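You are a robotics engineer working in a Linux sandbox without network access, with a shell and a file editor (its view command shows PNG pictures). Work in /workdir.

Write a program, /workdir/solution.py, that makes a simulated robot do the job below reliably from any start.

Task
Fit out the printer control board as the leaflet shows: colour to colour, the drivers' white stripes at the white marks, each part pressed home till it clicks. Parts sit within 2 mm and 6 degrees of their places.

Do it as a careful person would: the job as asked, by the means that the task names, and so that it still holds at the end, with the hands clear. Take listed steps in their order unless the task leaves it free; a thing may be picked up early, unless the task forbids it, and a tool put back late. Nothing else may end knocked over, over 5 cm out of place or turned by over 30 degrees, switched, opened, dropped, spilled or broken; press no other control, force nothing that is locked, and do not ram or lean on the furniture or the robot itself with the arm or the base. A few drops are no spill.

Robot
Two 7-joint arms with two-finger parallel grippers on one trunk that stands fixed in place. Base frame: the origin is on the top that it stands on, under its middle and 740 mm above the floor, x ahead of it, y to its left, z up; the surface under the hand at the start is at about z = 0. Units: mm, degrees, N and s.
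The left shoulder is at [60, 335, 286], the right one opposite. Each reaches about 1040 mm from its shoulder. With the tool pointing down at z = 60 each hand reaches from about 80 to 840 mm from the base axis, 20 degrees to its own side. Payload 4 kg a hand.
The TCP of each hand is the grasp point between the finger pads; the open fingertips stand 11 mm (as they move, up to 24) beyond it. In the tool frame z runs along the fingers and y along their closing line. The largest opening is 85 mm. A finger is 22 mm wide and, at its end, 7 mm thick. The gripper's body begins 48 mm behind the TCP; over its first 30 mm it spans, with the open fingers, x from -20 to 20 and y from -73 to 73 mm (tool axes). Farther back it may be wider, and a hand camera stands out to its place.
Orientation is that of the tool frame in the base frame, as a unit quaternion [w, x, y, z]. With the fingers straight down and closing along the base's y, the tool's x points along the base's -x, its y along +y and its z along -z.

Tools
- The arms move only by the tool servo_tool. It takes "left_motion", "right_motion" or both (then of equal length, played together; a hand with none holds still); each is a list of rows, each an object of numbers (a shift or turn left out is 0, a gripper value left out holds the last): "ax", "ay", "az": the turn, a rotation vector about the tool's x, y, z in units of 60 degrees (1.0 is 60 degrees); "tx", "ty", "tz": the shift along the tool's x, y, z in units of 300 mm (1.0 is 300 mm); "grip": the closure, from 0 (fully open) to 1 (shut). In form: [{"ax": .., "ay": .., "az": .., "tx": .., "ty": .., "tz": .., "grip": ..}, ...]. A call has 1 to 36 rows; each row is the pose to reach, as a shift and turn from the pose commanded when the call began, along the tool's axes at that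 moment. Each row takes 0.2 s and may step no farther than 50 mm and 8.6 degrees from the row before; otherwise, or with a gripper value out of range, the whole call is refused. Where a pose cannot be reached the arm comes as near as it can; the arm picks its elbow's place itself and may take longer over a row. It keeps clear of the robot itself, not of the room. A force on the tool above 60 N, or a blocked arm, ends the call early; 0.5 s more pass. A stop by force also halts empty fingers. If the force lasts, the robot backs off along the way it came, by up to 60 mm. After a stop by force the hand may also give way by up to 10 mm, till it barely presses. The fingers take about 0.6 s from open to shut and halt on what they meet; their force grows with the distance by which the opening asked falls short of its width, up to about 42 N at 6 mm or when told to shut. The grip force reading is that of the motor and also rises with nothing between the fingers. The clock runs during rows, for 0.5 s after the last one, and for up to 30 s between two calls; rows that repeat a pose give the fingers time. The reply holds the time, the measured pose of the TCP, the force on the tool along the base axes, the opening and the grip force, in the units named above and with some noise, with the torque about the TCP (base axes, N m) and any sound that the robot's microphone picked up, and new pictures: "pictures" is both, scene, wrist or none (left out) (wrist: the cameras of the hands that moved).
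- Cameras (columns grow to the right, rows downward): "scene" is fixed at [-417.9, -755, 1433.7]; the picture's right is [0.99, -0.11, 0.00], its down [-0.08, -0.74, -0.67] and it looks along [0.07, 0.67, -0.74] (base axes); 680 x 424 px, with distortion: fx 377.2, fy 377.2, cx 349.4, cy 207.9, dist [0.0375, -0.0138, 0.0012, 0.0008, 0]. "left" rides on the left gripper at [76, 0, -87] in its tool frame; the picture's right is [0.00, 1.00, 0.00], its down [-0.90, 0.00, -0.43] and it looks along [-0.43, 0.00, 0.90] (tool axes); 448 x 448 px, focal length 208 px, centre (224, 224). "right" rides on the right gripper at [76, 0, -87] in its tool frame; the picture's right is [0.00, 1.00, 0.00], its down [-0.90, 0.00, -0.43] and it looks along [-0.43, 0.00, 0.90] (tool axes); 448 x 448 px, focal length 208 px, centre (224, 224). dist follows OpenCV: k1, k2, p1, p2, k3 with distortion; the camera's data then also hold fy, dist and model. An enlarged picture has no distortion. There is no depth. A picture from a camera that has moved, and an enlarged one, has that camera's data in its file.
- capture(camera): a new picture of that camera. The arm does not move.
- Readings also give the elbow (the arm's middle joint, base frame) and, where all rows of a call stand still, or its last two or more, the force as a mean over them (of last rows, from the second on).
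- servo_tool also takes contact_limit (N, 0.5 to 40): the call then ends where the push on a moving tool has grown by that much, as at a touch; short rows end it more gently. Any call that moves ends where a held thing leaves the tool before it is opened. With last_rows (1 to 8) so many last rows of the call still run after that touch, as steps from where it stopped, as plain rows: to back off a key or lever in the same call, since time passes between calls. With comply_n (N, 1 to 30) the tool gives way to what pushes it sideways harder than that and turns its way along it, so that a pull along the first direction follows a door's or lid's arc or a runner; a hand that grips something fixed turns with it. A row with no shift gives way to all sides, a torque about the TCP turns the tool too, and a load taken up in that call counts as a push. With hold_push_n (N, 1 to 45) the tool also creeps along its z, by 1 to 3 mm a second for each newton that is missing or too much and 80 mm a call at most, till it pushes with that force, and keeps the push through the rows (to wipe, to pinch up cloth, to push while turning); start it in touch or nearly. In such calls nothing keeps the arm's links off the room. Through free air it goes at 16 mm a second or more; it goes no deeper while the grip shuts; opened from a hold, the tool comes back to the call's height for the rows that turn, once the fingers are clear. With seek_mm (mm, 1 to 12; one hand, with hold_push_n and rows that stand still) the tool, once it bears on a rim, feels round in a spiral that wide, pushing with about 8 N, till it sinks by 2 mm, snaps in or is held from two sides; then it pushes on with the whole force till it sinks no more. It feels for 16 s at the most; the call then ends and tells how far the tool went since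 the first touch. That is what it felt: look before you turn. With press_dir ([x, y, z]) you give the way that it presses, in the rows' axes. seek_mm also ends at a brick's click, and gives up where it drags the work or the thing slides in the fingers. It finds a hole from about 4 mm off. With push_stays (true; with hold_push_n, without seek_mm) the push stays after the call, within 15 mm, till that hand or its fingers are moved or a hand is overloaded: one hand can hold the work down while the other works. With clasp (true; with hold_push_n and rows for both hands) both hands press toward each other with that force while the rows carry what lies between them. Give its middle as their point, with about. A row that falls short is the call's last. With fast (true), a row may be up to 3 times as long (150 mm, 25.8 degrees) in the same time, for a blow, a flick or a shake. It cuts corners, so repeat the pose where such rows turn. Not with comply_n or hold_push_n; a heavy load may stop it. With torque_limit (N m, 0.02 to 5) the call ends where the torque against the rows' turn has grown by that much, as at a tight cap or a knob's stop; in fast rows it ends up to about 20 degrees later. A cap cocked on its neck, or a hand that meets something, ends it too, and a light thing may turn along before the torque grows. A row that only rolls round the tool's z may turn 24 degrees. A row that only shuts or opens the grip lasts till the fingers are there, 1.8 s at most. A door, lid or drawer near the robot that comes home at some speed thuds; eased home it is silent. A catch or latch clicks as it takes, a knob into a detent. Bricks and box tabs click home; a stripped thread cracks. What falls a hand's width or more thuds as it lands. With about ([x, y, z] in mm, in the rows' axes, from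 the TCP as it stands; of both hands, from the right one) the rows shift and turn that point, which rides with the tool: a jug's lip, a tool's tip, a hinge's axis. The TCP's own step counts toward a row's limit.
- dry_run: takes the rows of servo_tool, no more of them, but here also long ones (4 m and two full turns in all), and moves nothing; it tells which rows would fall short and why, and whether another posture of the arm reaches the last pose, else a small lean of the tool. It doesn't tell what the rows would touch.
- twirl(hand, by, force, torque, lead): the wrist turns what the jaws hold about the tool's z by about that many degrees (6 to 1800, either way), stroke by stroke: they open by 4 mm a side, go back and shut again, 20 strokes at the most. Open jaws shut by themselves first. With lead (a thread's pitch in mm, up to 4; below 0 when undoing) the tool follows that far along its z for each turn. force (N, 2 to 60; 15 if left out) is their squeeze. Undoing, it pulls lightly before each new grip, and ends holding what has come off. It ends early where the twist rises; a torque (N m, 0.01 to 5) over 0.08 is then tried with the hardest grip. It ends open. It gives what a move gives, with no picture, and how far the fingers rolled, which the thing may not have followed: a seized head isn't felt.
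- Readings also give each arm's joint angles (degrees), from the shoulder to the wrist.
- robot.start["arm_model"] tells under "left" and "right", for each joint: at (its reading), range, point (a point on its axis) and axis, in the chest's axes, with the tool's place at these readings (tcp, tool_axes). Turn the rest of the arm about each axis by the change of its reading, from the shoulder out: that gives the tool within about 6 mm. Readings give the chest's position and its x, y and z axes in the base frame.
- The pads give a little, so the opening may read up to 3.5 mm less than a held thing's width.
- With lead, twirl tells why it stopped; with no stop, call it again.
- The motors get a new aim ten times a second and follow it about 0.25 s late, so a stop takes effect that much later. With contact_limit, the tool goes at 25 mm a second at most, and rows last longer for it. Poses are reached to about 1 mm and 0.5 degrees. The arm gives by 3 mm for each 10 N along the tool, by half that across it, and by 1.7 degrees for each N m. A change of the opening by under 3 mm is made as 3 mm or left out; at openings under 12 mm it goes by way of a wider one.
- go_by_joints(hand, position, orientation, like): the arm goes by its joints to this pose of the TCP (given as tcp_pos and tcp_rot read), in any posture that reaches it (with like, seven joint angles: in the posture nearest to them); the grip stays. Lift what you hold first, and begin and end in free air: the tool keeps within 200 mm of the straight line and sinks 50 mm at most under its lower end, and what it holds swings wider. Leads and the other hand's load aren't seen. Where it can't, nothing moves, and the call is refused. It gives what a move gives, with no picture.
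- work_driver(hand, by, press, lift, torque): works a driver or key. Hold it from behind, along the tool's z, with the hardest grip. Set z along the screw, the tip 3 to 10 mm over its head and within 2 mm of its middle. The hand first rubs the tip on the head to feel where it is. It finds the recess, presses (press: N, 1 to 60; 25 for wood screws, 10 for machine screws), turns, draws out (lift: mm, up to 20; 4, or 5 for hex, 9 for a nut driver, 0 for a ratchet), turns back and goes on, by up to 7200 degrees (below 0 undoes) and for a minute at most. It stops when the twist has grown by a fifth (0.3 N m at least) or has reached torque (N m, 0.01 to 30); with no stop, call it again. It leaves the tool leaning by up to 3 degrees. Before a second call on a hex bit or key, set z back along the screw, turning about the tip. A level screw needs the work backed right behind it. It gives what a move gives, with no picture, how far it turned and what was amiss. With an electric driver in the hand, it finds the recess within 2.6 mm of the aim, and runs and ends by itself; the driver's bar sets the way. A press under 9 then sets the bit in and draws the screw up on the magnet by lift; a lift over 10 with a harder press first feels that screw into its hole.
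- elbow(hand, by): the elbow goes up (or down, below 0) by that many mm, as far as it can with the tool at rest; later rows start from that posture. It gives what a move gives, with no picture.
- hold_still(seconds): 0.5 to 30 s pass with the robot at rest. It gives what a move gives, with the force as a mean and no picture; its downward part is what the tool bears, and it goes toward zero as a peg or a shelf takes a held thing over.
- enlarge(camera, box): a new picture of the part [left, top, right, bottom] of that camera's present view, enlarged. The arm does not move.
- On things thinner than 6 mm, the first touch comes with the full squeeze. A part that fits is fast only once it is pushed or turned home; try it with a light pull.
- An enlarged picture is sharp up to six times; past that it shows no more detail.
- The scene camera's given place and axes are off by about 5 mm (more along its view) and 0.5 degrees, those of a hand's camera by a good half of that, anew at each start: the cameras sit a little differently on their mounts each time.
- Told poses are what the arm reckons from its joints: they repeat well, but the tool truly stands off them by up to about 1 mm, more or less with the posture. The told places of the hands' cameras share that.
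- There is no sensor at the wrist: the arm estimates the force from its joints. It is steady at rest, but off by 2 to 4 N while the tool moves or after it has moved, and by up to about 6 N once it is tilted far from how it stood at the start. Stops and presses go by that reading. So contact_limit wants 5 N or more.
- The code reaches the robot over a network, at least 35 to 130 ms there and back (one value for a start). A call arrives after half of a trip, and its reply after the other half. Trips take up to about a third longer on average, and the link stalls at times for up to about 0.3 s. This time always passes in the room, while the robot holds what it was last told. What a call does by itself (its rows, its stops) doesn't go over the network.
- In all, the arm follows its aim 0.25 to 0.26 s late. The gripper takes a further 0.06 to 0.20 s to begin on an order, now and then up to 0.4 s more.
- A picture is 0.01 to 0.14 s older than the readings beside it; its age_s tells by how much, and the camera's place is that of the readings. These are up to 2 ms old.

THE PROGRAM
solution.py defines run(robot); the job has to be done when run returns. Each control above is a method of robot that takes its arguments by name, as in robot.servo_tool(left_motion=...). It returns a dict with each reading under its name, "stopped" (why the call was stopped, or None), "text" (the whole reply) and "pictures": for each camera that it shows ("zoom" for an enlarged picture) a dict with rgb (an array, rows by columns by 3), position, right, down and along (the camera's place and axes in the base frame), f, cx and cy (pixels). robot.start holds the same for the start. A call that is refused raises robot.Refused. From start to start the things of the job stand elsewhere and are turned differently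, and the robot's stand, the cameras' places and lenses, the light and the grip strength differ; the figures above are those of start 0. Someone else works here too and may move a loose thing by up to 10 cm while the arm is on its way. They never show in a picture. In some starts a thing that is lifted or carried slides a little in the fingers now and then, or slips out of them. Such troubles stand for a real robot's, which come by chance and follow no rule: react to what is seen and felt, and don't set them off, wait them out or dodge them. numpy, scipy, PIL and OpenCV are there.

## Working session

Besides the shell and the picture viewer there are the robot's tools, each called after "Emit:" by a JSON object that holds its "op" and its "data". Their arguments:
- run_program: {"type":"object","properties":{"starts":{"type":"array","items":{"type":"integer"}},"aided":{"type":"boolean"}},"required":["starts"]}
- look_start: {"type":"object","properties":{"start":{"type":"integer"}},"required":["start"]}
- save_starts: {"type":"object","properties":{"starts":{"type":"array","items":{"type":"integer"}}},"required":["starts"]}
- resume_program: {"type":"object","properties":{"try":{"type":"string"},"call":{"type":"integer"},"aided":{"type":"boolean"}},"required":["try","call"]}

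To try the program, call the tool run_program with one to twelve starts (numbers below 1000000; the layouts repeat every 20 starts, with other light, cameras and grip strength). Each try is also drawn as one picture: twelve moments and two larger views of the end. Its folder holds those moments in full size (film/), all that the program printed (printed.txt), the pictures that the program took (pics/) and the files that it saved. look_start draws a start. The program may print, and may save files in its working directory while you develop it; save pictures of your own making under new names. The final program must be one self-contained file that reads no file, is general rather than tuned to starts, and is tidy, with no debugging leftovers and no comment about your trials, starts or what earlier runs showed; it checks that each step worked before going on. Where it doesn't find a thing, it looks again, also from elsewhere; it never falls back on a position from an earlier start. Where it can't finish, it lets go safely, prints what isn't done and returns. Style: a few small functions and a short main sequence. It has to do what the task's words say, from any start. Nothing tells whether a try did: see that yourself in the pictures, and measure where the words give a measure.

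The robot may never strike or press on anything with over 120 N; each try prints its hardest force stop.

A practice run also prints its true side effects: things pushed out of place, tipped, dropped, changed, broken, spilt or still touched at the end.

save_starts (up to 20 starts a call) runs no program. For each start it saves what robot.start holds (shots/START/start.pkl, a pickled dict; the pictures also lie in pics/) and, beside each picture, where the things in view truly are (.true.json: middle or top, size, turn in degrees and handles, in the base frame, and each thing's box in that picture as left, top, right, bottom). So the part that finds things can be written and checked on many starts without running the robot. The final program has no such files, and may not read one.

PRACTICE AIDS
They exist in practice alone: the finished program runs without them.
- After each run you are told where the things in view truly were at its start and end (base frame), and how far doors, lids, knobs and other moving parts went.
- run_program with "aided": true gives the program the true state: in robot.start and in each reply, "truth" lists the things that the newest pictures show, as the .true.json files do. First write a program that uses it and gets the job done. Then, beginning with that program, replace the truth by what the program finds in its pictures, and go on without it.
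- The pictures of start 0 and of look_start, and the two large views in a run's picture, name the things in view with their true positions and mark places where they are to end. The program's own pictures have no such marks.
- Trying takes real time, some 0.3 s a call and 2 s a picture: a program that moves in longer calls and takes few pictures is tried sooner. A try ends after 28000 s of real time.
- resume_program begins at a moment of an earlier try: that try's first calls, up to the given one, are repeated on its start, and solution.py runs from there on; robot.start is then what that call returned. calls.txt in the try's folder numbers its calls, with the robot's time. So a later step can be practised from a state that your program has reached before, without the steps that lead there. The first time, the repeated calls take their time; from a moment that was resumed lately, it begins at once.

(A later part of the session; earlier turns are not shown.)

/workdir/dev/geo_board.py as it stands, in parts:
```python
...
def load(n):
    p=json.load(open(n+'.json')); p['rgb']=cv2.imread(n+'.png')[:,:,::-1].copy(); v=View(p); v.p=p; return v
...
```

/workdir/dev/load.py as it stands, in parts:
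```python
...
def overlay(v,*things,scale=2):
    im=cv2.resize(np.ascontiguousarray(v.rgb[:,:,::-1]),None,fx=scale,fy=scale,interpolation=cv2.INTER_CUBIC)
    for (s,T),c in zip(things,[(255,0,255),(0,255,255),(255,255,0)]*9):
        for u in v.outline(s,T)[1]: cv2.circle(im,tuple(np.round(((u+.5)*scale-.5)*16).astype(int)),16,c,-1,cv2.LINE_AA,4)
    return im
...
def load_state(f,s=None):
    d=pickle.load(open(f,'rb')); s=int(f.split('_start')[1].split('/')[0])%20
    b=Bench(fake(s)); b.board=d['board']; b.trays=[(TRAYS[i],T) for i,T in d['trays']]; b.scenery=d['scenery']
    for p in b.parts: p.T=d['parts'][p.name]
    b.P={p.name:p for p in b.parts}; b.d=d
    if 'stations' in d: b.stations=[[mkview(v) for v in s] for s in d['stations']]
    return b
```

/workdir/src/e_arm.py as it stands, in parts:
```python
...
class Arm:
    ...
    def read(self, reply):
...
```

View /workdir/start0/pics/000_scene.png

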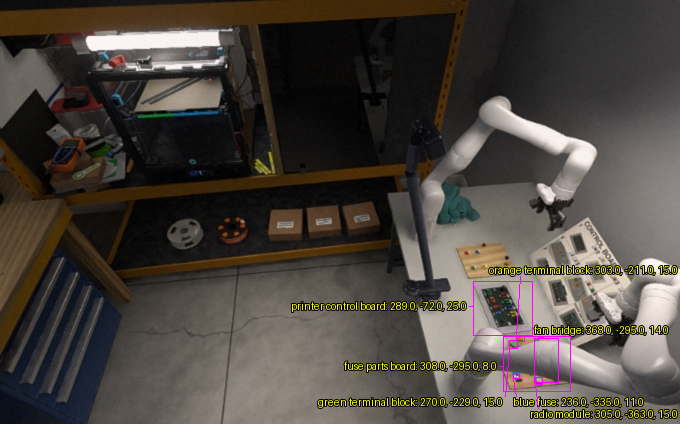

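```bash
cd /workdir; ls runs/016_start21 | head -150 | tr '\n' ' '; echo; sed -n '760,815p' runs/016_start21/calls.txt | cut -c1-200; grep -n "fuse" runs/016_start21/log.txt | head -40
```

```text
001_look.pkl 002_look.pkl 003_loc_red_driver.jpg 003_loc_red_driver.pkl 004_aim.jpg 004_aim.pkl 005_aim.jpg 005_aim.pkl 006_loc_red_driver.jpg 006_loc_red_driver.pkl 007_loc_red_driver.jpg 007_loc_red_driver.pkl 008_loc_green_driver.jpg 008_loc_green_driver.pkl 009_aim.jpg 009_aim.pkl 010_aim.jpg 010_aim.pkl 011_loc_green_driver.jpg 011_loc_green_driver.pkl 012_loc_green_driver.jpg 012_loc_green_driver.pkl 013_loc_blue_driver.jpg 013_loc_blue_driver.pkl 014_aim.jpg 014_aim.pkl 015_aim.jpg 015_aim.pkl 016_loc_blue_driver.jpg 016_loc_blue_driver.pkl 017_loc_blue_driver.jpg 017_loc_blue_driver.pkl 018_loc_yellow_driver.jpg 018_loc_yellow_driver.pkl 019_aim.jpg 019_aim.pkl 020_aim.jpg 020_aim.pkl 021_loc_yellow_driver.jpg 021_loc_yellow_driver.pkl 022_loc_yellow_driver.jpg 022_loc_yellow_driver.pkl 023_loc_red_heatsink.jpg 023_loc_red_heatsink.pkl 024_aim.jpg 024_aim.pkl 025_aim.jpg 025_aim.pkl 026_loc_red_heatsink.jpg 026_loc_red_heatsink.pkl 027_loc_red_heatsink.jpg 027_loc_red_heatsink.pkl 028_loc_green_heatsink.jpg 028_loc_green_heatsink.pkl 029_aim.jpg 029_aim.pkl 030_aim.jpg 030_aim.pkl 031_loc_green_heatsink.jpg 031_loc_green_heatsink.pkl 032_loc_green_heatsink.jpg 032_loc_green_heatsink.pkl 033_loc_blue_heatsink.jpg 033_loc_blue_heatsink.pkl 034_aim.jpg 034_aim.pkl 035_aim.jpg 035_aim.pkl 036_loc_blue_heatsink.jpg 036_loc_blue_heatsink.pkl 037_loc_yellow_heatsink.jpg 037_loc_yellow_heatsink.pkl 038_aim.jpg 038_aim.pkl 039_aim.jpg 039_aim.pkl 040_loc_yellow_heatsink.jpg 040_loc_yellow_heatsink.pkl 041_loc_red_fuse.jpg 041_loc_red_fuse.pkl 042_aim.jpg 042_aim.pkl 043_aim.jpg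 043_aim.pkl 044_aim.jpg 044_aim.pkl 045_loc_red_fuse.jpg 045_loc_red_fuse.pkl 046_look.pkl 047_loc_red_fuse.jpg 047_loc_red_fuse.pkl 048_aim.jpg 048_aim.pkl 049_aim.jpg 049_aim.pkl 050_loc_red_fuse.jpg 050_loc_red_fuse.pkl 051_loc_red_fuse.jpg 051_loc_red_fuse.pkl 052_loc_red_fuse.jpg 052_loc_red_fuse.pkl 053_look.pkl 054_loc_red_fuse.jpg 054_loc_red_fuse.pkl 055_aim.jpg 055_aim.pkl 056_aim.jpg 056_aim.pkl 057_loc_red_fuse.jpg 057_loc_red_fuse.pkl 058_look.pkl 059_loc_red_fuse.jpg 059_loc_red_fuse.pkl 060_aim.jpg 060_aim.pkl 061_aim.jpg 061_aim.pkl 062_loc_red_fuse.jpg 062_loc_red_fuse.pkl 063_loc_blue_fuse.jpg 063_loc_blue_fuse.pkl 064_aim.jpg 064_aim.pkl 065_aim.jpg 065_aim.pkl 066_loc_blue_fuse.jpg 066_loc_blue_fuse.pkl 067_look.pkl calls.txt film film.png log.txt pics printed.txt solution.py state_00.pkl state_01.pkl state_02.pkl state_03.pkl state_04.pkl state_05.pkl state_06.pkl state_07.pkl state_08.pkl state_09.pkl 
760 939.7 s servo_tool
761 939.7 s enlarge
762 940.4 s dry_run
763 945.7 s servo_tool
764 947.3 s servo_tool
765 949.4 s servo_tool
766 951.2 s servo_tool
767 952.2 s servo_tool
768 953.1 s servo_tool
769 954.3 s servo_tool
770 955.6 s servo_tool
771 955.8 s dry_run
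772 960.4 s servo_tool
773 962.2 s servo_tool
774 962.2 s enlarge
775 964.8 s servo_tool
776 966.6 s servo_tool
777 966.7 s enlarge
778 968.4 s servo_tool
779 970.3 s servo_tool
780 971.3 s servo_tool
781 972.3 s servo_tool
782 973.2 s servo_tool
783 974.2 s servo_tool
784 975.1 s servo_tool
785 976.1 s servo_tool
786 977.1 s servo_tool
787 978.0 s servo_tool
788 979.0 s servo_tool
789 980.0 s servo_tool
790 980.9 s servo_tool
791 982.4 s servo_tool
792 983.4 s servo_tool
793 984.4 s servo_tool
794 984.4 s dry_run
795 985.8 s servo_tool
796 1000.3 s go_by_joints
797 1000.4 s dry_run
798 1003.0 s servo_tool
799 1003.0 s enlarge
800 1003.9 s dry_run
801 1004.0 s dry_run
802 1009.2 s servo_tool
803 1012.3 s servo_tool
804 1012.4 s capture
805 1012.5 s enlarge
806 1012.6 s enlarge
807 1012.7 s dry_run
808 1012.8 s dry_run
809 1016.7 s servo_tool
810 1017.5 s servo_tool
811 1017.6 s capture
812 1017.7 s enlarge
813 1017.8 s enlarge
814 1048.5 s servo_tool
815 1052.5 s go_by_joints
40:      try blue fuse [394.  55.  14.] 0.47
41:      try blue fuse [280.  95.  14.] 0.45
54:      try red fuse [ 203. -393.   14.] 0.69
55:      try red fuse [ 223. -389.   38.] 0.62
56:      try blue fuse [ 237. -455.   22.] 0.73
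63:    found red fuse [ 200.  -393.    10.5] up [-1.  0.  0.] yaw 35
64:    found blue fuse [ 238.2 -455.    17.5] up [0. 0. 1.] yaw 88
219:== red fuse t 616.3 real 934
221:  locate 041_loc_red_fuse [ 0.   0.2 -0.4  0.1  0.   0. ] match 0.59 like 0.62 
236:  locate 045_loc_red_fuse [ 1.1  0.5  0.   0.   0.  -0.1] match 0.27 like 0.17 
237:SETBACK the red fuse is not in its place t 676.0
238:      try red fuse [ 273. -193.   22.] 0.62
240:    found red fuse [ 273.8 -196.9   22.2] up [-0.99  0.06 -0.09] yaw -121
243:  locate 047_loc_red_fuse [ 0.1  0.2 -0.9 -0.5  0.   0. ] match 0.47 like 0.66 
255:  locate 050_loc_red_fuse [-1.2  0.4  0.   0.   0.  -0.1] match 0.46 like 0.56 
259:  locate 051_loc_red_fuse [-1.2  0.5  0.   0.   0.  -0.1] match 0.41 like 0.57 
263:  locate 052_loc_red_fuse [ 1.   0.8  0.   0.   0.  -0.7] match 0.45 like 0.26 
264:SETBACK the red fuse is not where it was t 780.9
265:      try red fuse [ 272. -167.   22.] 0.59
267:      try red fuse [ 272. -167.   22.] 0.75
269:    found red fuse [ 270.9 -166.2   19.1] up [-0.91  0.03  0.4 ] yaw -83
273:  locate 054_loc_red_fuse [ 0.1 -0.3  0.2 -0.9  0.   0.4] match 0.74 like 0.77 
284:  locate 057_loc_red_fuse [ 1.2  0.5  0.   0.   0.  -0.2] match 0.30 like 0.17 
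285:SETBACK the red fuse is not in its place t 855.7
288:      try red fuse [ 275. -165.   22.] 0.59
290:      try red fuse [ 275. -165.   22.] 0.67
292:    found red fuse [ 273.5 -166.9   18.6] up [0.91 0.02 0.41] yaw -87
294:  locate 059_loc_red_fuse [ 0.1 -0.3 -0.2 -0.2  0.  -0.1] match 0.59 like 0.64 
306:  locate 062_loc_red_fuse [-0.2  0.5  0.   0.   0.   0.1] match 0.66 like 0.82 
307:== blue fuse t 931.9 real 1386
309:  locate 063_loc_blue_fuse [1.3 0.6 0.  0.  0.  2.2] match 0.59 like 0.61 
323:  locate 066_loc_blue_fuse [ 1.2  0.5  0.   0.   0.  -0.1] match 0.28 like 0.31 
324:SETBACK the blue fuse is not in its place t 1003.0
325:      try blue fuse [ 281. -193.   22.] 0.78
330:    found blue fuse [ 278.7 -191.8   19.1] up [-0.99  0.02 -0.15] yaw 87
333:SETBACK there is no way to take the blue fuse t 1017.5
334:SETBACK there is no way to take the blue fuse t 1017.5
335:SETBACK there is no way to take the blue fuse t 1017.5
336:SETBACK there is no way to take the blue fuse t 1017.5
337:SETBACK there is no way to take the blue fuse t 1017.5
```

```bash
cd /workdir; cat runs/016_start21/printed.txt | cut -c1-1500; ls runs/016_start21/film; ls runs/016_start21/pics | tail -30 | tr '\n' ' '; sed -n '300,334p' runs/016_start21/log.txt | cut -c1-220; tail -8 runs/016_start21/log.txt | cut -c1-250
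```

```text
Stopped: the blue fuse could not be fitted. Not fitted: blue fuse, green terminal block, orange terminal block, purple radio module, teal fan bridge
setbacks 23 refused 0 snaps 9 END t 1052.5 real 1717
00_0s.png
01_48s.png
02_73s.png
03_112s.png
04_193s.png
05_244s.png
06_340s.png
07_422s.png
08_581s.png
09_806s.png
10_894s.png
11_1053s.png
768_zoom.json 768_zoom.png 776_zoom.json 776_zoom.png 787_zoom.json 787_zoom.png 790_zoom.json 790_zoom.png 805_zoom.json 805_zoom.png 812_zoom.json 812_zoom.png 827_zoom.json 827_zoom.png 830_zoom.json 830_zoom.png 853_zoom.json 853_zoom.png 858_right.json 858_right.png 859_zoom.json 859_zoom.png 860_zoom.json 860_zoom.png 865_right.json 865_right.png 866_zoom.json 866_zoom.png 867_zoom.json 867_zoom.png   held [0. 0. 0.] [ 0.  -0.2  0. ] match 0.87 w 18.8
  board 061_aim True [ 0.2 -0.1  0.3  0. ] match 0.79
  push 11 from 0.7 [ 0. -2.  4.] to -1.1 [ 1. -1. 12.]  w 18.8
    HEARD snap t 924.9
  push 27 from -1.1 [ 1. -1. 12.] to -4.6 [ 1. -2. 15.] clicked w 18.8
  board  True [-0.4 -0.2 -0.4  0. ] match 0.71
  locate 062_loc_red_fuse [-0.2  0.5  0.   0.   0.   0.1] match 0.66 like 0.82 
== blue fuse t 931.9 real 1386
 plan right final cost 1.00 axis 1 open+10 touch 0 start [ 238. -462.   40.  -92.    0.   20.] goal [ 274. -198.   49.   95.    0.   20.] 0s
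  locate 063_loc_blue_fuse [1.3 0.6 0.  0.  0.  2.2] match 0.59 like 0.61 
  tray [ 0.  -0.1  0.1]
  lower 0.4 [0.  0.3] 
  picked w 18.8 of 19.0
  swing right [ 32. 330. 260.  45.] False [-102.   71.  -96.  130.   54.   74.   66.]
  held [-7.2 -0.2  2.3] [ -0.3 -15.6   0.3] match 0.73 w 18.8
  board 064_aim True [ 0.  -0.1  0.1  0. ] match 0.68
  lower 0.4 [ 0.2 -0.3] 
  held [-3.9  0.3  3.8] [ 0.1 -4.5 -0.1] match 0.81 w 18.8
  board 065_aim True [-0.9  0.3 -0.1 -0.2] match 0.43
  push 11 from -1.4 [ 3.  1. -1.] to -9.1 [-1. -3. 14.]  w 18.8
  push 27 from -9.0 [-1. -3. 14.] to -9.2 [-1. -2. 28.]  w 18.8
  swing right [ 31. 330. 260.  63.] True [ 17.  69. -75. 116.  56. 103. 149.]
  board  True [ 1.  -0.4 -0.1  0.1] match 0.78
  locate 066_loc_blue_fuse [ 1.2  0.5  0.   0.   0.  -0.1] match 0.28 like 0.31 
SETBACK the blue fuse is not in its place t 1003.0
      try blue fuse [ 281. -193.   22.] 0.78
      try orange terminal block [ 247. -339.   22.] 0.66
      try orange terminal block [ 247. -359.    6.] 0.61
      try orange terminal block [ 247. -319.   38.] 0.56
identify resting_turns [ 275. -205.   12.] [3, 3] 3s
    found blue fuse [ 278.7 -191.8   19.1] up [-0.99  0.02 -0.15] yaw 87
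    found orange terminal block [ 249.1 -341.3   15.6] up [-1.  0.  0.] yaw -130
identify any_turns [ 275. -205.   12.] [3, 3] 0s
SETBACK there is no way to take the blue fuse t 1017.5
SETBACK there is no way to take the blue fuse t 1017.5
SETBACK there is no way to take the blue fuse t 1017.5
SETBACK there is no way to take the blue fuse t 1017.5
SETBACK there is no way to take the blue fuse t 1017.5
SETBACK the blue fuse could not be fitted t 1017.5
  swing right [-75. 250. 450. 180.] True [  1.  27. -48. 109.  19.  74. -13.]
elbow left [   3.  -21.  482.    1.   -8.  -36.   33.  -23.  -24. -107.] [322. 337. 703.  83.  62.  38. 127.  34. 100. 135.]
elbow right [ -54. -731.  384. -150.  -68. -158.   79.  -42.   14. -140.] [458.  54. 706.  99.  77.  56. 140.  65. 114. 158.]
END t 1052.5 real 1717
```

View /workdir/runs/016_start21/film.png

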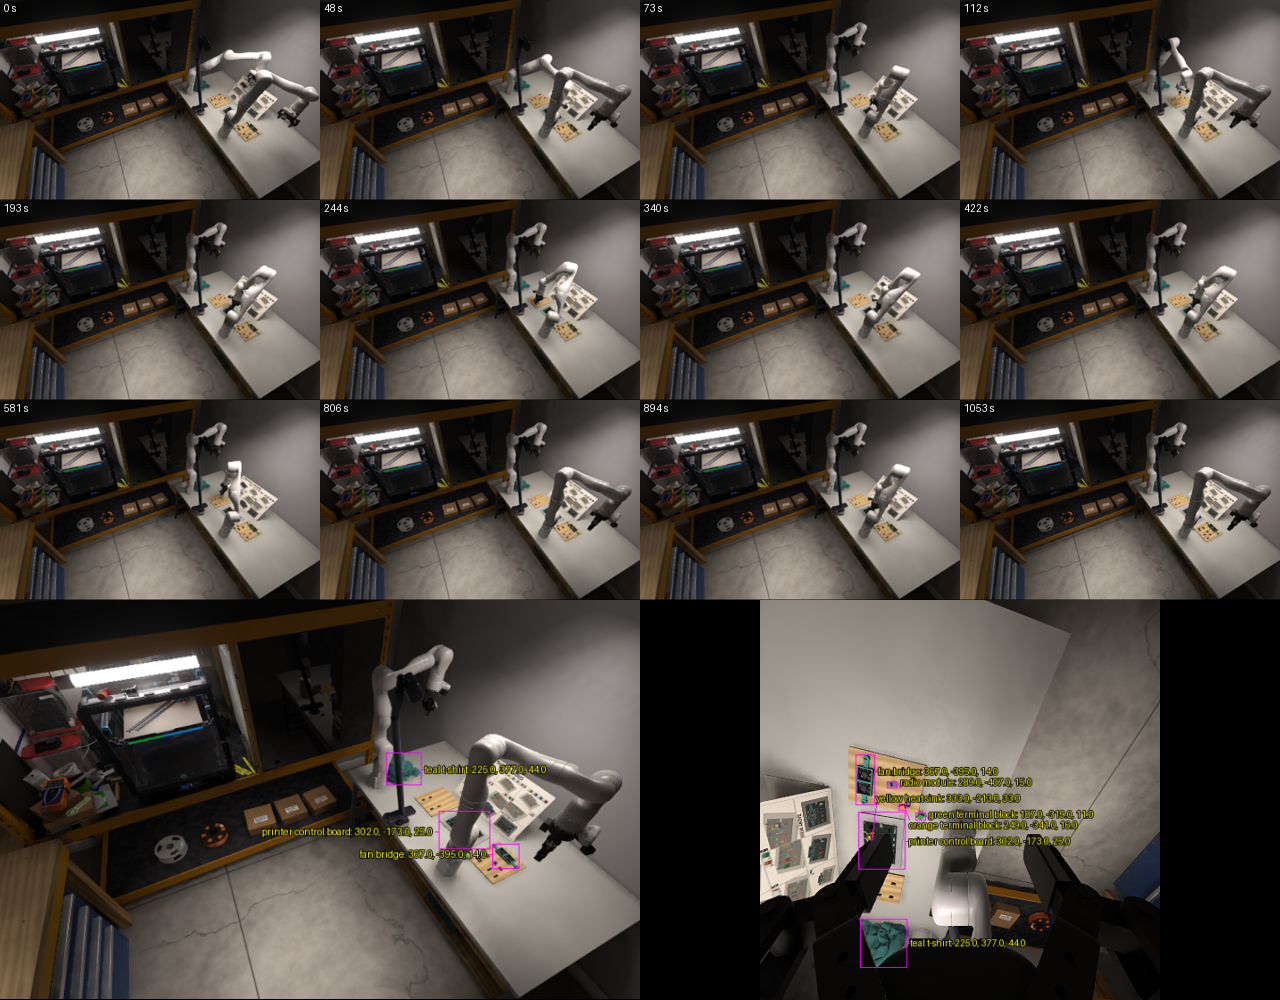

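```bash
cd /workdir; for d in runs/014_* runs/015_* runs/016* runs/017* runs/018*; do echo $d $(ls -l --time-style=full-iso $d/log.txt $d/solution.py $d/film.png| awk '{print $7}' | cut -c1-8) $(grep END $d/log.txt) ; done; cat dev/exp6.py; nproc; free -g
```

```text
runs/014_start12 00:00:00 04:36:34
runs/014_start13 00:00:00 04:36:33
runs/014_start3 00:00:00 04:36:26
runs/014_start7 00:00:00 04:36:26
runs/015_start20 00:00:00 04:54:16 04:49:41
runs/015_start21 00:00:00 04:53:02 04:49:42
runs/016_start21 00:00:00 05:49:44 05:21:06 END t 1052.5 real 1717
runs/017_start21 00:00:00 08:59:48 08:47:28 END t 495.2 real 739
runs/018_start21 00:00:00 09:01:47 09:01:46

def run(robot):
    arm=Arm.__new__(Arm); arm.robot,arm.side,arm.sag,arm.working_on,arm.grasp,arm.mount,arm.white=robot,'right',0,None,None,MOUNT,np.ones(3)
    arm.read(robot.start); arm.aim=arm.tool; print(arm.width,arm.force,station(arm.tool))
    save('a',arm.wide())
    for dz,step in ((12,6),(45,20),(60,40)):
        arm.move(shifted(arm.aim,dz*UP),step=step); print(arm.width,arm.force,station(arm.tool),arm.reply.get('heard')); save('b',arm.wide())
2
               total        used        free      shared  buff/cache   available
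Mem:               3           0           3           0           0           3
Swap:              0           0           0ls: cannot access 'runs/014_start12/log.txt': No such file or directory
grep: runs/014_start12/log.txt: No such file or directory
ls: cannot access 'runs/014_start13/log.txt': No such file or directory
grep: runs/014_start13/log.txt: No such file or directory
ls: cannot access 'runs/014_start3/log.txt': No such file or directory
grep: runs/014_start3/log.txt: No such file or directory
ls: cannot access 'runs/014_start7/log.txt': No such file or directory
grep: runs/014_start7/log.txt: No such file or directory
```

```bash
cd /workdir; cat > /tmp/a.py <<'E'
exec(open('/workdir/dev/load.py').read())
ims=[]
for f in ('002','058','067'):
    b=load_state(f'runs/016_start21/{f}_look.pkl')
    s=load_state('runs/016_start21/state_08.pkl')
    row=[]
    for st in b.stations:
        v=st[0]; v.blockers=v.blockers[:1]
        row.append(overlay(v,*s.trays,*[(p.shape,p.T) for p in s.parts[9:] if p.T is not None],scale=1.5))
    ims.append(np.vstack(row))
cv2.imwrite('/tmp/o.jpg',np.hstack(ims))
E
python3 /tmp/a.py
```

```text
(no output)
```

View /tmp/o.jpg

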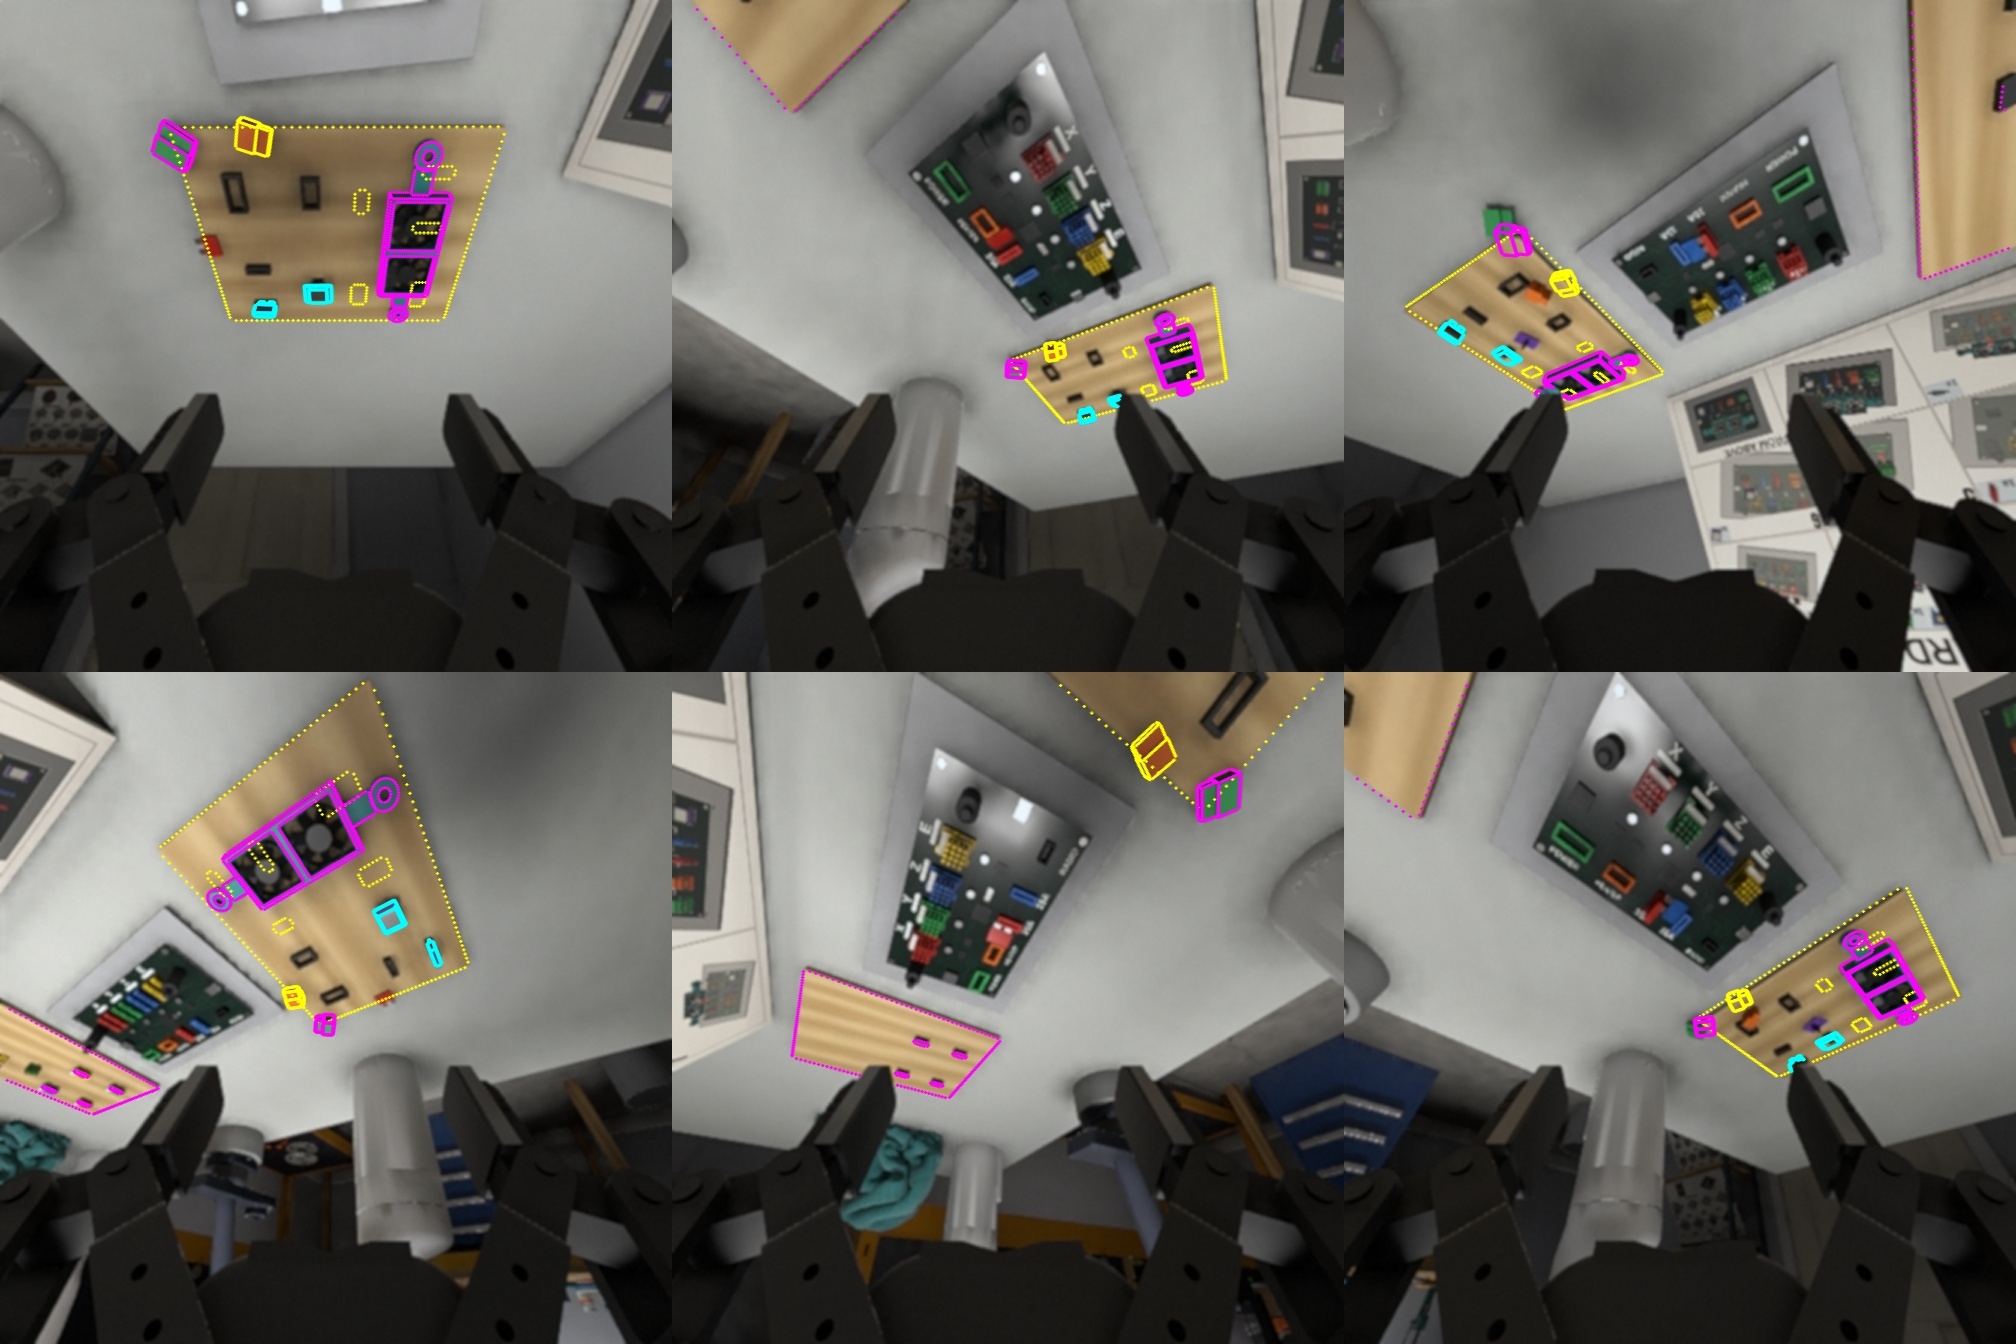

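```bash
cd /workdir; python3 -c "
import json
d=json.load(open('shots/3/pics/000_right.true.json'))
print(d.keys())
for t in d['things']: print(t)
"; cat dev/t_tray.py; cat dev/t_hold.py; cat dev/t_look.py; cat dev/t_plan.py; grep -v "force on the tool changed" runs/017_start21/log.txt | cut -c1-170 | head -130
```

```text
dict_keys(['time_s', 'things'])
{'name': 'printer control board', 'centre': [264.0, -210.0, 25.0], 'size': [220.0, 150.0, 51.0], 'yaw': -92.0, 'tilt': 0, 'foot_top_z': [0.0, 51.0], 'box': [420, 40, 448, 113]}
{'name': 'red stepper driver', 'centre': [224.0, 50.0, 13.0], 'size': [15.0, 20.0, 10.0], 'yaw': -91.0, 'tilt': 0, 'foot_top_z': [8.0, 18.0]}
{'name': 'green stepper driver', 'centre': [223.0, -30.0, 13.0], 'size': [15.0, 20.0, 10.0], 'yaw': -91.0, 'tilt': 0, 'foot_top_z': [8.0, 18.0]}
{'name': 'blue stepper driver', 'centre': [274.0, 49.0, 13.0], 'size': [15.0, 20.0, 10.0], 'yaw': -91.0, 'tilt': 0, 'foot_top_z': [8.0, 18.0]}
{'name': 'yellow stepper driver', 'centre': [273.0, -31.0, 13.0], 'size': [15.0, 20.0, 10.0], 'yaw': -91.0, 'tilt': 0, 'foot_top_z': [8.0, 18.0]}
{'name': 'red heat sink', 'centre': [269.0, 83.0, 14.0], 'size': [13.0, 13.0, 12.0], 'yaw': -136.0, 'tilt': 0, 'foot_top_z': [8.0, 20.0]}
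{'name': 'green heat sink', 'centre': [324.0, 43.0, 14.0], 'size': [13.0, 13.0, 12.0], 'yaw': 7.0, 'tilt': 0, 'foot_top_z': [8.0, 20.0]}
{'name': 'blue heat sink', 'centre': [371.0, 3.0, 14.0], 'size': [13.0, 13.0, 12.0], 'yaw': -82.0, 'tilt': 0, 'foot_top_z': [8.0, 20.0]}
{'name': 'yellow heat sink', 'centre': [387.0, -48.0, 14.0], 'size': [13.0, 13.0, 12.0], 'yaw': -17.0, 'tilt': 0, 'foot_top_z': [8.0, 20.0]}
{'name': 'red fuse', 'centre': [212.0, -449.0, 11.0], 'size': [5.0, 19.0, 19.0], 'yaw': -128.0, 'tilt': 90, 'foot_top_z': [8.0, 13.0], 'box': [354, 0, 371, 12]}
{'name': 'blue fuse', 'centre': [321.0, -482.0, 11.0], 'size': [5.0, 19.0, 19.0], 'yaw': -142.0, 'tilt': 90, 'foot_top_z': [8.0, 13.0], 'box': [311, 91, 327, 111]}
{'name': 'green terminal block', 'centre': [228.0, -341.0, 10.0], 'size': [20.0, 13.0, 20.0], 'yaw': -179.0, 'tilt': 180, 'foot_top_z': [0.0, 21.0], 'box': [430, 2, 448, 28]}
{'name': 'orange terminal block', 'centre': [281.0, -368.0, 15.0], 'size': [15.0, 13.0, 20.0], 'yaw': -76.0, 'tilt': 90, 'foot_top_z': [8.0, 21.0], 'box': [400, 54, 421, 77]}
{'name': 'radio module', 'centre': [290.0, -485.0, 17.0], 'size': [18.0, 24.0, 14.0], 'yaw': -90.0, 'tilt': 0, 'foot_top_z': [10.0, 24.0], 'box': [315, 62, 332, 84]}
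{'name': 'fan bridge', 'centre': [382.0, -501.0, 14.0], 'size': [158.0, 44.0, 12.0], 'yaw': -85.0, 'tilt': 0, 'foot_top_z': [8.0, 20.0], 'box': [248, 127, 352, 164]}
{'name': 'fuse parts board', 'centre': [308.0, -445.0, 8.0], 'size': [170.0, 220.0, 16.0], 'yaw': -90.0, 'tilt': 0, 'foot_top_z': [0.0, 16.0], 'box': [277, 0, 432, 169]}
exec(open('dev/load.py').read())
ims=[]
for d in ('runs/014_start12','runs/014_start3','runs/014_start7'):
    tr=json.load(open(d+'/truth.json')); c=np.array(tr['fuse parts board']['centre']); T=pose((*c[:2],0),(0,0,-90))
    W=[pk(f) for f in glob.glob(d+'/zoom0*.pkl')]; W=[w for w in W if w.f>900]
    m=sum(w.from_above(w.rgb.astype(np.float32),c+(-55,0,0),85,.25,16) for w in W)/np.maximum(sum(w.from_above(np.ones(w.rgb.shape,np.float32),c+(-55,0,0),85,.25,16) for w in W),.5)
    m=np.ascontiguousarray(m[:,:,::-1]*1.3).clip(0,255).astype(np.uint8)
    for b in TRAYS[1].boxes[1:]:
        p=((apply(T,b)-c-(-55,0,0))[:,1::-1]+85)*4; cv2.rectangle(m,tuple(p[0].astype(int)),tuple(p[1].astype(int)),(255,0,255))
    ims.append(m[:480])
cv2.imwrite('dev/m2.png',np.hstack(ims))
exec(open('dev/load.py').read())
from scipy.optimize import minimize
D=[]
for d in ('runs/014_start12','runs/014_start3','runs/014_start7','runs/013_start0'):
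    tr=json.load(open(d+'/truth.json')); c=np.array(tr['fuse parts board']['centre']); T=pose((*c[:2],0),(0,0,-90))
    D.append((T,[w for w in (pk(f) for f in glob.glob(d+'/zoom0*.pkl')) if w.f>900]))
def shape(p):
    s=Shape(); s.box(p[0],p[1],8,p[2:5],edges='upper'); return s
for p0 in [(60,-70,8,21.5,8),(20,-70,8,21.5,8),(-45,-75,26.5,13.5,8),(-45,-20,21.5,13.5,8),(40,-18,17.7,10.3,8)]:
    p=np.array(p0,float)
    for reach in (6,4,3,3):
        F=[]
        for T,W in D:
            for w in W:
                if not w.inside(w.project(apply(T,(p[0],p[1],12))),80): continue
                pts,uv,n=w.outline(shape(p),T); o,wt=w.find_edges(uv,n,reach)
                rel=(pts-(p[0],p[1],8))/p[2:5]; F.append((w,T,rel,uv+o[:,None]*n,n,wt))
        f=lambda q: np.concatenate([((w.project(apply(T,rel*q[2:5]+(q[0],q[1],8)))-uv)*n).sum(1)*wt for w,T,rel,uv,n,wt in F])
        p=least_squares(f,p,loss='cauchy').x
    print(p,len(F))
exec(open('dev/load.py').read())
_rec=recognise
def recognise(part,point,*a):
    r=_rec(part,point,*a)
    if r[0]>.5: print('      try',part.name,point.round(),'%.2f'%r[0])
    return r
for f in sys.argv[1:]:
    b=load_state(f); miss=b.missing(); t=time.time()
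    for s in b.stations: s[0].blockers=s[0].blockers[:1]
    for turns, enough in ((resting_turns, 0.6), (any_turns, 0.5)): identify(b,b.stations,b.d['centre'],190,turns,enough); print(time.time()-t)
    for p in miss:
        if p.T is not None: print('    found',p.name,p.centre().round(1),'up',p.T[2,:3],'yaw %.0f'%np.degrees(np.arctan2(p.T[1,0],p.T[0,0])))
exec(open('dev/load.py').read())
def show(g): return f"{g.arm.side:5} {'final' if g.final else 'REST '} cost {g.cost:.2f} axis {g.axis} open+{g.opening-g.width:.0f} touch {int(g.touch)} start {station(g.start@g.G).round()[:6]+0} goal {station(g.goal@g.G).round()[:6]+0}"
if __name__=='__main__':
  for f in sys.argv[2:]:
    b=load_state(f); print(f)
    for p in b.parts:
        if p.T is None: print(p.name,'missing'); continue
        if re.search(sys.argv[1],p.name):
          for leg in range(3):
            t=time.time()
            try: g=plan(b,p)
            except Setback as e: print(e,'%.0fs'%(time.time()-t)); break
            print(f' {p.name[:16]:16}',show(g),'%.0fs'%(time.time()-t))
            for a in b.arms: a.parked=a is not g.arm
            if g.final: break
            p.T=g.goal
        p.inserted=True
== red fuse t 0.0 real 0
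 plan right final cost 5.13 axis 1 open+10 touch 1 start [ 214. -392.   34. -176.    0.  -40.] goal [ 271. -156.   40.   94.    0.   50.] 3s
  swing left [ -1. 250. 450. 180.] True [ 36.  50. -16.  33.  12.  98. 135.]
  locate 001_loc_red_fuse [ 0.  -0.2 -0.3  0.1  0.   0. ] match 0.67 like 0.69 
  tray [ 0.  -0.3  0.1]
  lower -0.4 [ 0.4 -0.6] 
  LIFT 0.8:-6 3.0:-7 5.3:-6 8.5:-6 10.6:-7 13.0:-6 15.5:-8
  picked w 18.8 of 19.0
  held [-0.1  0.   0. ] [ 0.  -0.1  0. ] match 0.33 w 18.8
  board 003_aim True [0.  0.3 0.3 0. ] match 0.67
  lower -0.1 [ 0.2 -0.2] 
  held [0. 0. 0.] [0. 0. 0.] match 0.29 w 18.8
  board 004_aim True [0.1 0.  0.  0. ] match 0.71
  push 11 from 6.7 [-2.  1.  2.] to 5.1 [ 1.  0. 12.]  w 18.8
    HEARD snap t 56.8
  push 38 from 5.1 [ 1.  0. 12.] to 1.3 [ 0. -1. 16.] clicked w 18.8
  board  True [ 0.  -0.2 -0.2 -0.1] match 0.71
  locate 005_loc_red_fuse [-0.4  0.5  0.   0.   0.   0.3] match 0.64 like 0.79 
== blue fuse t 63.8 real 93
 plan right final cost 1.00 axis 1 open+10 touch 0 start [ 238. -462.   40.  -92.    0.   20.] goal [ 274. -199.   49.   94.    0.   20.] 0s
  locate 006_loc_blue_fuse [2.4 1.2 0.  0.  0.  1.6] match 0.54 like 0.57 
  tray [-1.   0.2  0. ]
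  swing right [-35. 330. 260. 322.] True [-97.  53. -85. 133.  47.  60. -94.]
  lower 0.2 [-0.2 -0.3] 
  LIFT 1.7:-2 4.3:-2 7.3:-2 9.3:-3 12.3:-2 14.0:-3 16.7:-2
  picked w 18.8 of 19.0
  held [0. 0. 0.] [0. 0. 0.] match 0.01 w 18.8
  board 008_aim True [-0.1  0.3  0.   0. ] match 0.64
  lower 0.1 [ 0.1 -0.1] 
  held [0. 0. 0.] [0. 0. 0.] match 0.00 w 18.8
  board 009_aim True [-0.1 -0.1  0.   0. ] match 0.49
  push 11 from 5.5 [ 1. -2. -0.] to 4.0 [-1.  0. 12.]  w 18.8
    HEARD snap t 120.9
  push 38 from 4.0 [-1.  0. 12.] to -0.2 [ 0. -2. 15.] clicked w 18.8
  board  True [-0.2 -0.3 -0.1  0.1] match 0.79
  locate 010_loc_blue_fuse [-0.4  0.6  0.   0.   0.   0.2] match 0.64 like 0.73 
== green terminal block t 127.7 real 172
 plan left  REST  cost 1.73 axis 0 open+10 touch 0 start [ 199. -322.   35. -126.    0.    0.] goal [329. 116.  35. -90.   0.   0.] 12s
  swing right [-75. 250. 450. 180.] True [-24.  50. -84. 138.  64.  58. 170.]
  swing left [-78. 480. 260. 313.] True [  0.  -8.   0.  87.   0. 100.   1.]
  locate 011_loc_green_terminal_block [-1.   0.  -0.6  0.   0.   0. ] match 0.61 like 0.76 twin 0.67
  lower -0.2 [0.1 0.4] 
  LIFT 3.1:-0 5.0:0 7.0:-0 10.8:1 13.0:-1 15.3:0 17.4:-1
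  picked w 20.5 of 20.3
  lower -0.2 [0.5 0.4] stop
 plan left  final cost 3.10 axis 0 open+10 touch 1 start [329. 100.  33.  90.   0. -45.] goal [ 286. -110.   45.    5.    0.   45.] 1s
  locate 013_loc_green_terminal_block [ 0.8  0.   0.7  0.  -0.2  0. ] match 0.73 like 0.78 twin 0.69
  tray [0.8 0.  0. ]
  lower -0.8 [ 0.4 -0.4] 
  LIFT 0.9:-4 3.5:-8 5.8:-9 8.6:-10 10.6:-8 13.5:-9 15.8:-9
  picked w 20.5 of 20.3
  held [-0.3  0.2 -0.1] [ 0.  -0.1  0. ] match 0.55 w 20.5
  board 015_aim True [ 0.5 -0.2  0.  -0.1] match 0.76
  lower 0.1 [0.3 0.2] 
  held [-0.1  0.   0. ] [-0.1 -0.3  0.1] match 0.48 w 20.5
  board 016_aim True [-0.1  0.1  0.  -0.1] match 0.77
  push 11 from 3.2 [1. 1. 5.] to 2.8 [-1.  0. 12.]  w 20.5
    HEARD snap t 235.1
  push 38 from 2.8 [-1.  0. 12.] to 1.9 [-3.  1. 14.] clicked w 20.5
  swing left [-65. 480. 260.  70.] True [ 19.  78. -67.  65.  23.  85. 105.]
  board  True [-0.4  0.  -0.1 -0.1] match 0.79
  locate 017_loc_green_terminal_block [0.  0.5 0.  0.  0.  0.3] match 0.53 like 0.42 twin 0.33
== orange terminal block t 247.5 real 352
 plan left  REST  cost 0.64 axis 0 open+10 touch 0 start [ 250. -313.   35.  162.    0.    0.] goal [ 327.  116.   35. -120.    0.    0.] 14s
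  locate 018_loc_orange_terminal_block [-0.3  0.   0.3  0.  -0.5  0. ] match 0.65 like 0.71 twin 0.63
  lower 0.4 [-0.1 -0.2] 
  LIFT 2.0:1 5.0:-1 7.2:-0 9.8:-2 12.6:-1 14.8:-1 17.3:0
  picked w 15.2 of 15.2
  lower 0.4 [-0.4 -0.8] stop
 plan left  final cost 3.18 axis 0 open+10 touch 1 start [321. 105.  34.  60.   0. -45.] goal [ 289. -146.   41.    4.    0.   45.] 1s
  locate 020_loc_orange_terminal_block [ 0.5  0.   1.4  0.  -0.5  0. ] match 0.73 like 0.80 twin 0.71
  tray [0.1 0.  0.1]
  lower -0.7 [0.2 0.2] stop
  LIFT 2.6:-3 4.8:-3 7.5:-3 9.9:-2 12.8:-2 14.9:-4 17.9:-3
  picked w 15.2 of 15.2
  held [-0.3  0.  -0.2] [ 0.  -0.9  0. ] match 0.40 w 15.2
  board 022_aim True [0.5 0.2 0.2 0.1] match 0.70
  lower 0.2 [ 0.2 -0.3] 
  held [0. 0. 0.] [ 0.  -0.1  0. ] match 0.32 w 15.2
  board 023_aim True [ 0.  -0.1  0.   0. ] match 0.82
  push 11 from 10.1 [-0. -0. -2.] to 5.4 [-1.  1. 12.]  w 15.2
    HEARD snap t 348.8
  push 38 from 5.5 [-1.  1. 12.] to 3.9 [ 0.  3. 29.] clicked w 15.2
  board  True [-0.4  0.   0.  -0.1] match 0.77
  locate 024_loc_orange_terminal_block [0.  0.5 0.  0.  0.  0. ] match 0.55 like 0.41 twin 0.35
== purple radio module t 355.4 real 520
 plan right final cost 0.76 axis 1 open+10 touch 0 start [ 290. -441.   38.  -90.    0.   20.] goal [ 277. -234.   43.   94.    0.   20.] 0s
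  swing left [ -1. 250. 450. 180.] True [ 63.  42.  -6.  88.   5.  51. 105.]
  swing right [-23. 330. 260. 294.] True [-76.  -8.  -0.  87.   0. 100.   1.]
  locate 025_loc_purple_radio_module [ 2.1  2.1  0.   0.   0.  -2. ] match 0.65 like 0.75 
  lower 0.1 [-0.1 -0.4] 
  LIFT 1.9:-0 4.5:-0 7.6:0 9.5:1 11.8:1 14.5:0 16.9:1
  picked w 24.1 of 24.0
  held [0.1 0.  0.1] [0. 0. 0.] match 0.36 w 24.1
  board 027_aim True [0.  0.3 0.  0.2] match 0.59
  lower -0.1 [0.1 0.2] 
  held [0. 0. 0.] [-0.2  0.3  0.3] match 0.38 w 24.1
  board 028_aim True [ 0.   0.2 -0.1  0. ] match 0.53
  push 11 from 6.1 [-2.  0.  1.] to 6.1 [-0. -0. 13.]  w 24.1
  lower 0.5 [-0.3  0.7] 
  held [0.  0.1 0. ] [-0.1  0.8  0.1] match 0.44 w 24.1
  board 029_aim True [ 0.  -0.2  0.1  0. ] match 0.56
    HEARD snap t 418.3
  push 14 from 6.6 [-0.  1. -2.] to 2.3 [ 0. -3. 10.] clicked w 24.1
  push 38 from 2.3 [ 0. -3. 10.] to 2.3 [ 0. -3. 10.] clicked w 24.1
  board  True [-0.1 -0.1 -0.1  0. ] match 0.66
  locate 030_loc_purple_radio_module [-0.3  0.3  0.   0.   0.   0.7] match 0.53 like 0.69 
== teal fan bridge t 436.4 real 640
 plan right final cost 0.04 axis 1 open+10 touch 0 start [ 368. -396.   32.   89.    0.    0.] goal [ 330. -170.   65.  -86.    0.    0.] 0s
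  locate 031_loc_teal_fan_bridge [ 0.6  1.2  0.   0.   0.  -0.2] match 0.60 like 0.64 
  lower -0.3 [ 0.1 -0. ] 
  LIFT 2.5:-3 5.4:-1 8.1:-3 10.0:-3 12.8:-2 15.5:-3 17.2:-4
  picked w 43.9 of 44.0
  held [ 0.1 -0.1  0.1] [-0.1 -0.1 -0.1] match 0.48 w 43.9
  board 033_aim True [ 0.  -0.2 -0.1  0.1] match 0.70
  lower 0.4 [ 0.1 -0.2] 
  held [0.1 0.  0.1] [0.  0.1 0. ] match 0.49 w 43.9
  board 034_aim True [0.  0.1 0.  0. ] match 0.73
  push 11 from 1.0 [ 0. -1.  5.] to 0.9 [-1. -2. 13.]  w 43.9
    HEARD snap t 474.6
  push 38 from 0.9 [-1. -2. 13.] to 0.1 [-0. -2. 26.] clicked w 43.9
  swing right [ 31. 330. 260. 243.] True [-19.  60. -86. 127.  67.  70.  -8.]
  board  True [ 0.4 -0.1  0.   0. ] match 0.73
  locate 035_loc_teal_fan_bridge [ 0.  -0.3  0.   0.   0.  -0.2] match 0.60 like 0.68 
  swing right [-75. 250. 450. 180.] True [ 20.  24. -13. 128.  10.  29.  54.]
elbow left [   3.  -59.  351.    0.   -8.  -72.   33.  -58.   22. -130.] [456. 338. 703.  91.  82.  62. 127.  35. 100. 135.]
elbow right [ -42. -657.  482. -108.   -8. -120.   87.  -16.   24. -164.] [411.   1. 704.  75.  63.  25. 142.  72. 100. 170.]
END t 495.2 real 739
```

```bash
cd /workdir; cat dev/mm.py; python3 dev/mm.py /tmp/o.jpg 5 400 0 runs/017_start21/*_aim.jpg runs/016_start21/00[45]_aim.jpg runs/016_start21/02[45]_aim.jpg runs/016_start21/06[45]_aim.jpg runs/016_start21/020_aim.jpg
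```

```text
import cv2,numpy as np,sys,glob
# usage: mm.py out cols size flip files...
out,cols,size,flip=sys.argv[1],int(sys.argv[2]),int(sys.argv[3]),int(sys.argv[4])
ims=[]
for f in sys.argv[5:]:
    im=cv2.imread(f)
    if im is None: continue
    if flip: im=im[::-1,::-1]
    s=size/max(im.shape[:2]); im=cv2.resize(im,None,fx=s,fy=s,interpolation=cv2.INTER_CUBIC if s>1 else cv2.INTER_AREA)
    im=np.pad(im,((0,size-im.shape[0]),(0,size-im.shape[1]),(0,0))).copy()
    cv2.putText(im,f.split('/')[-1][:-4],(3,12),0,.45,(0,255,255),1); ims.append(im)
while len(ims)%cols: ims.append(np.zeros_like(ims[0]))
cv2.imwrite(out,np.vstack([np.hstack(ims[i:i+cols]) for i in range(0,len(ims),cols)]))
```

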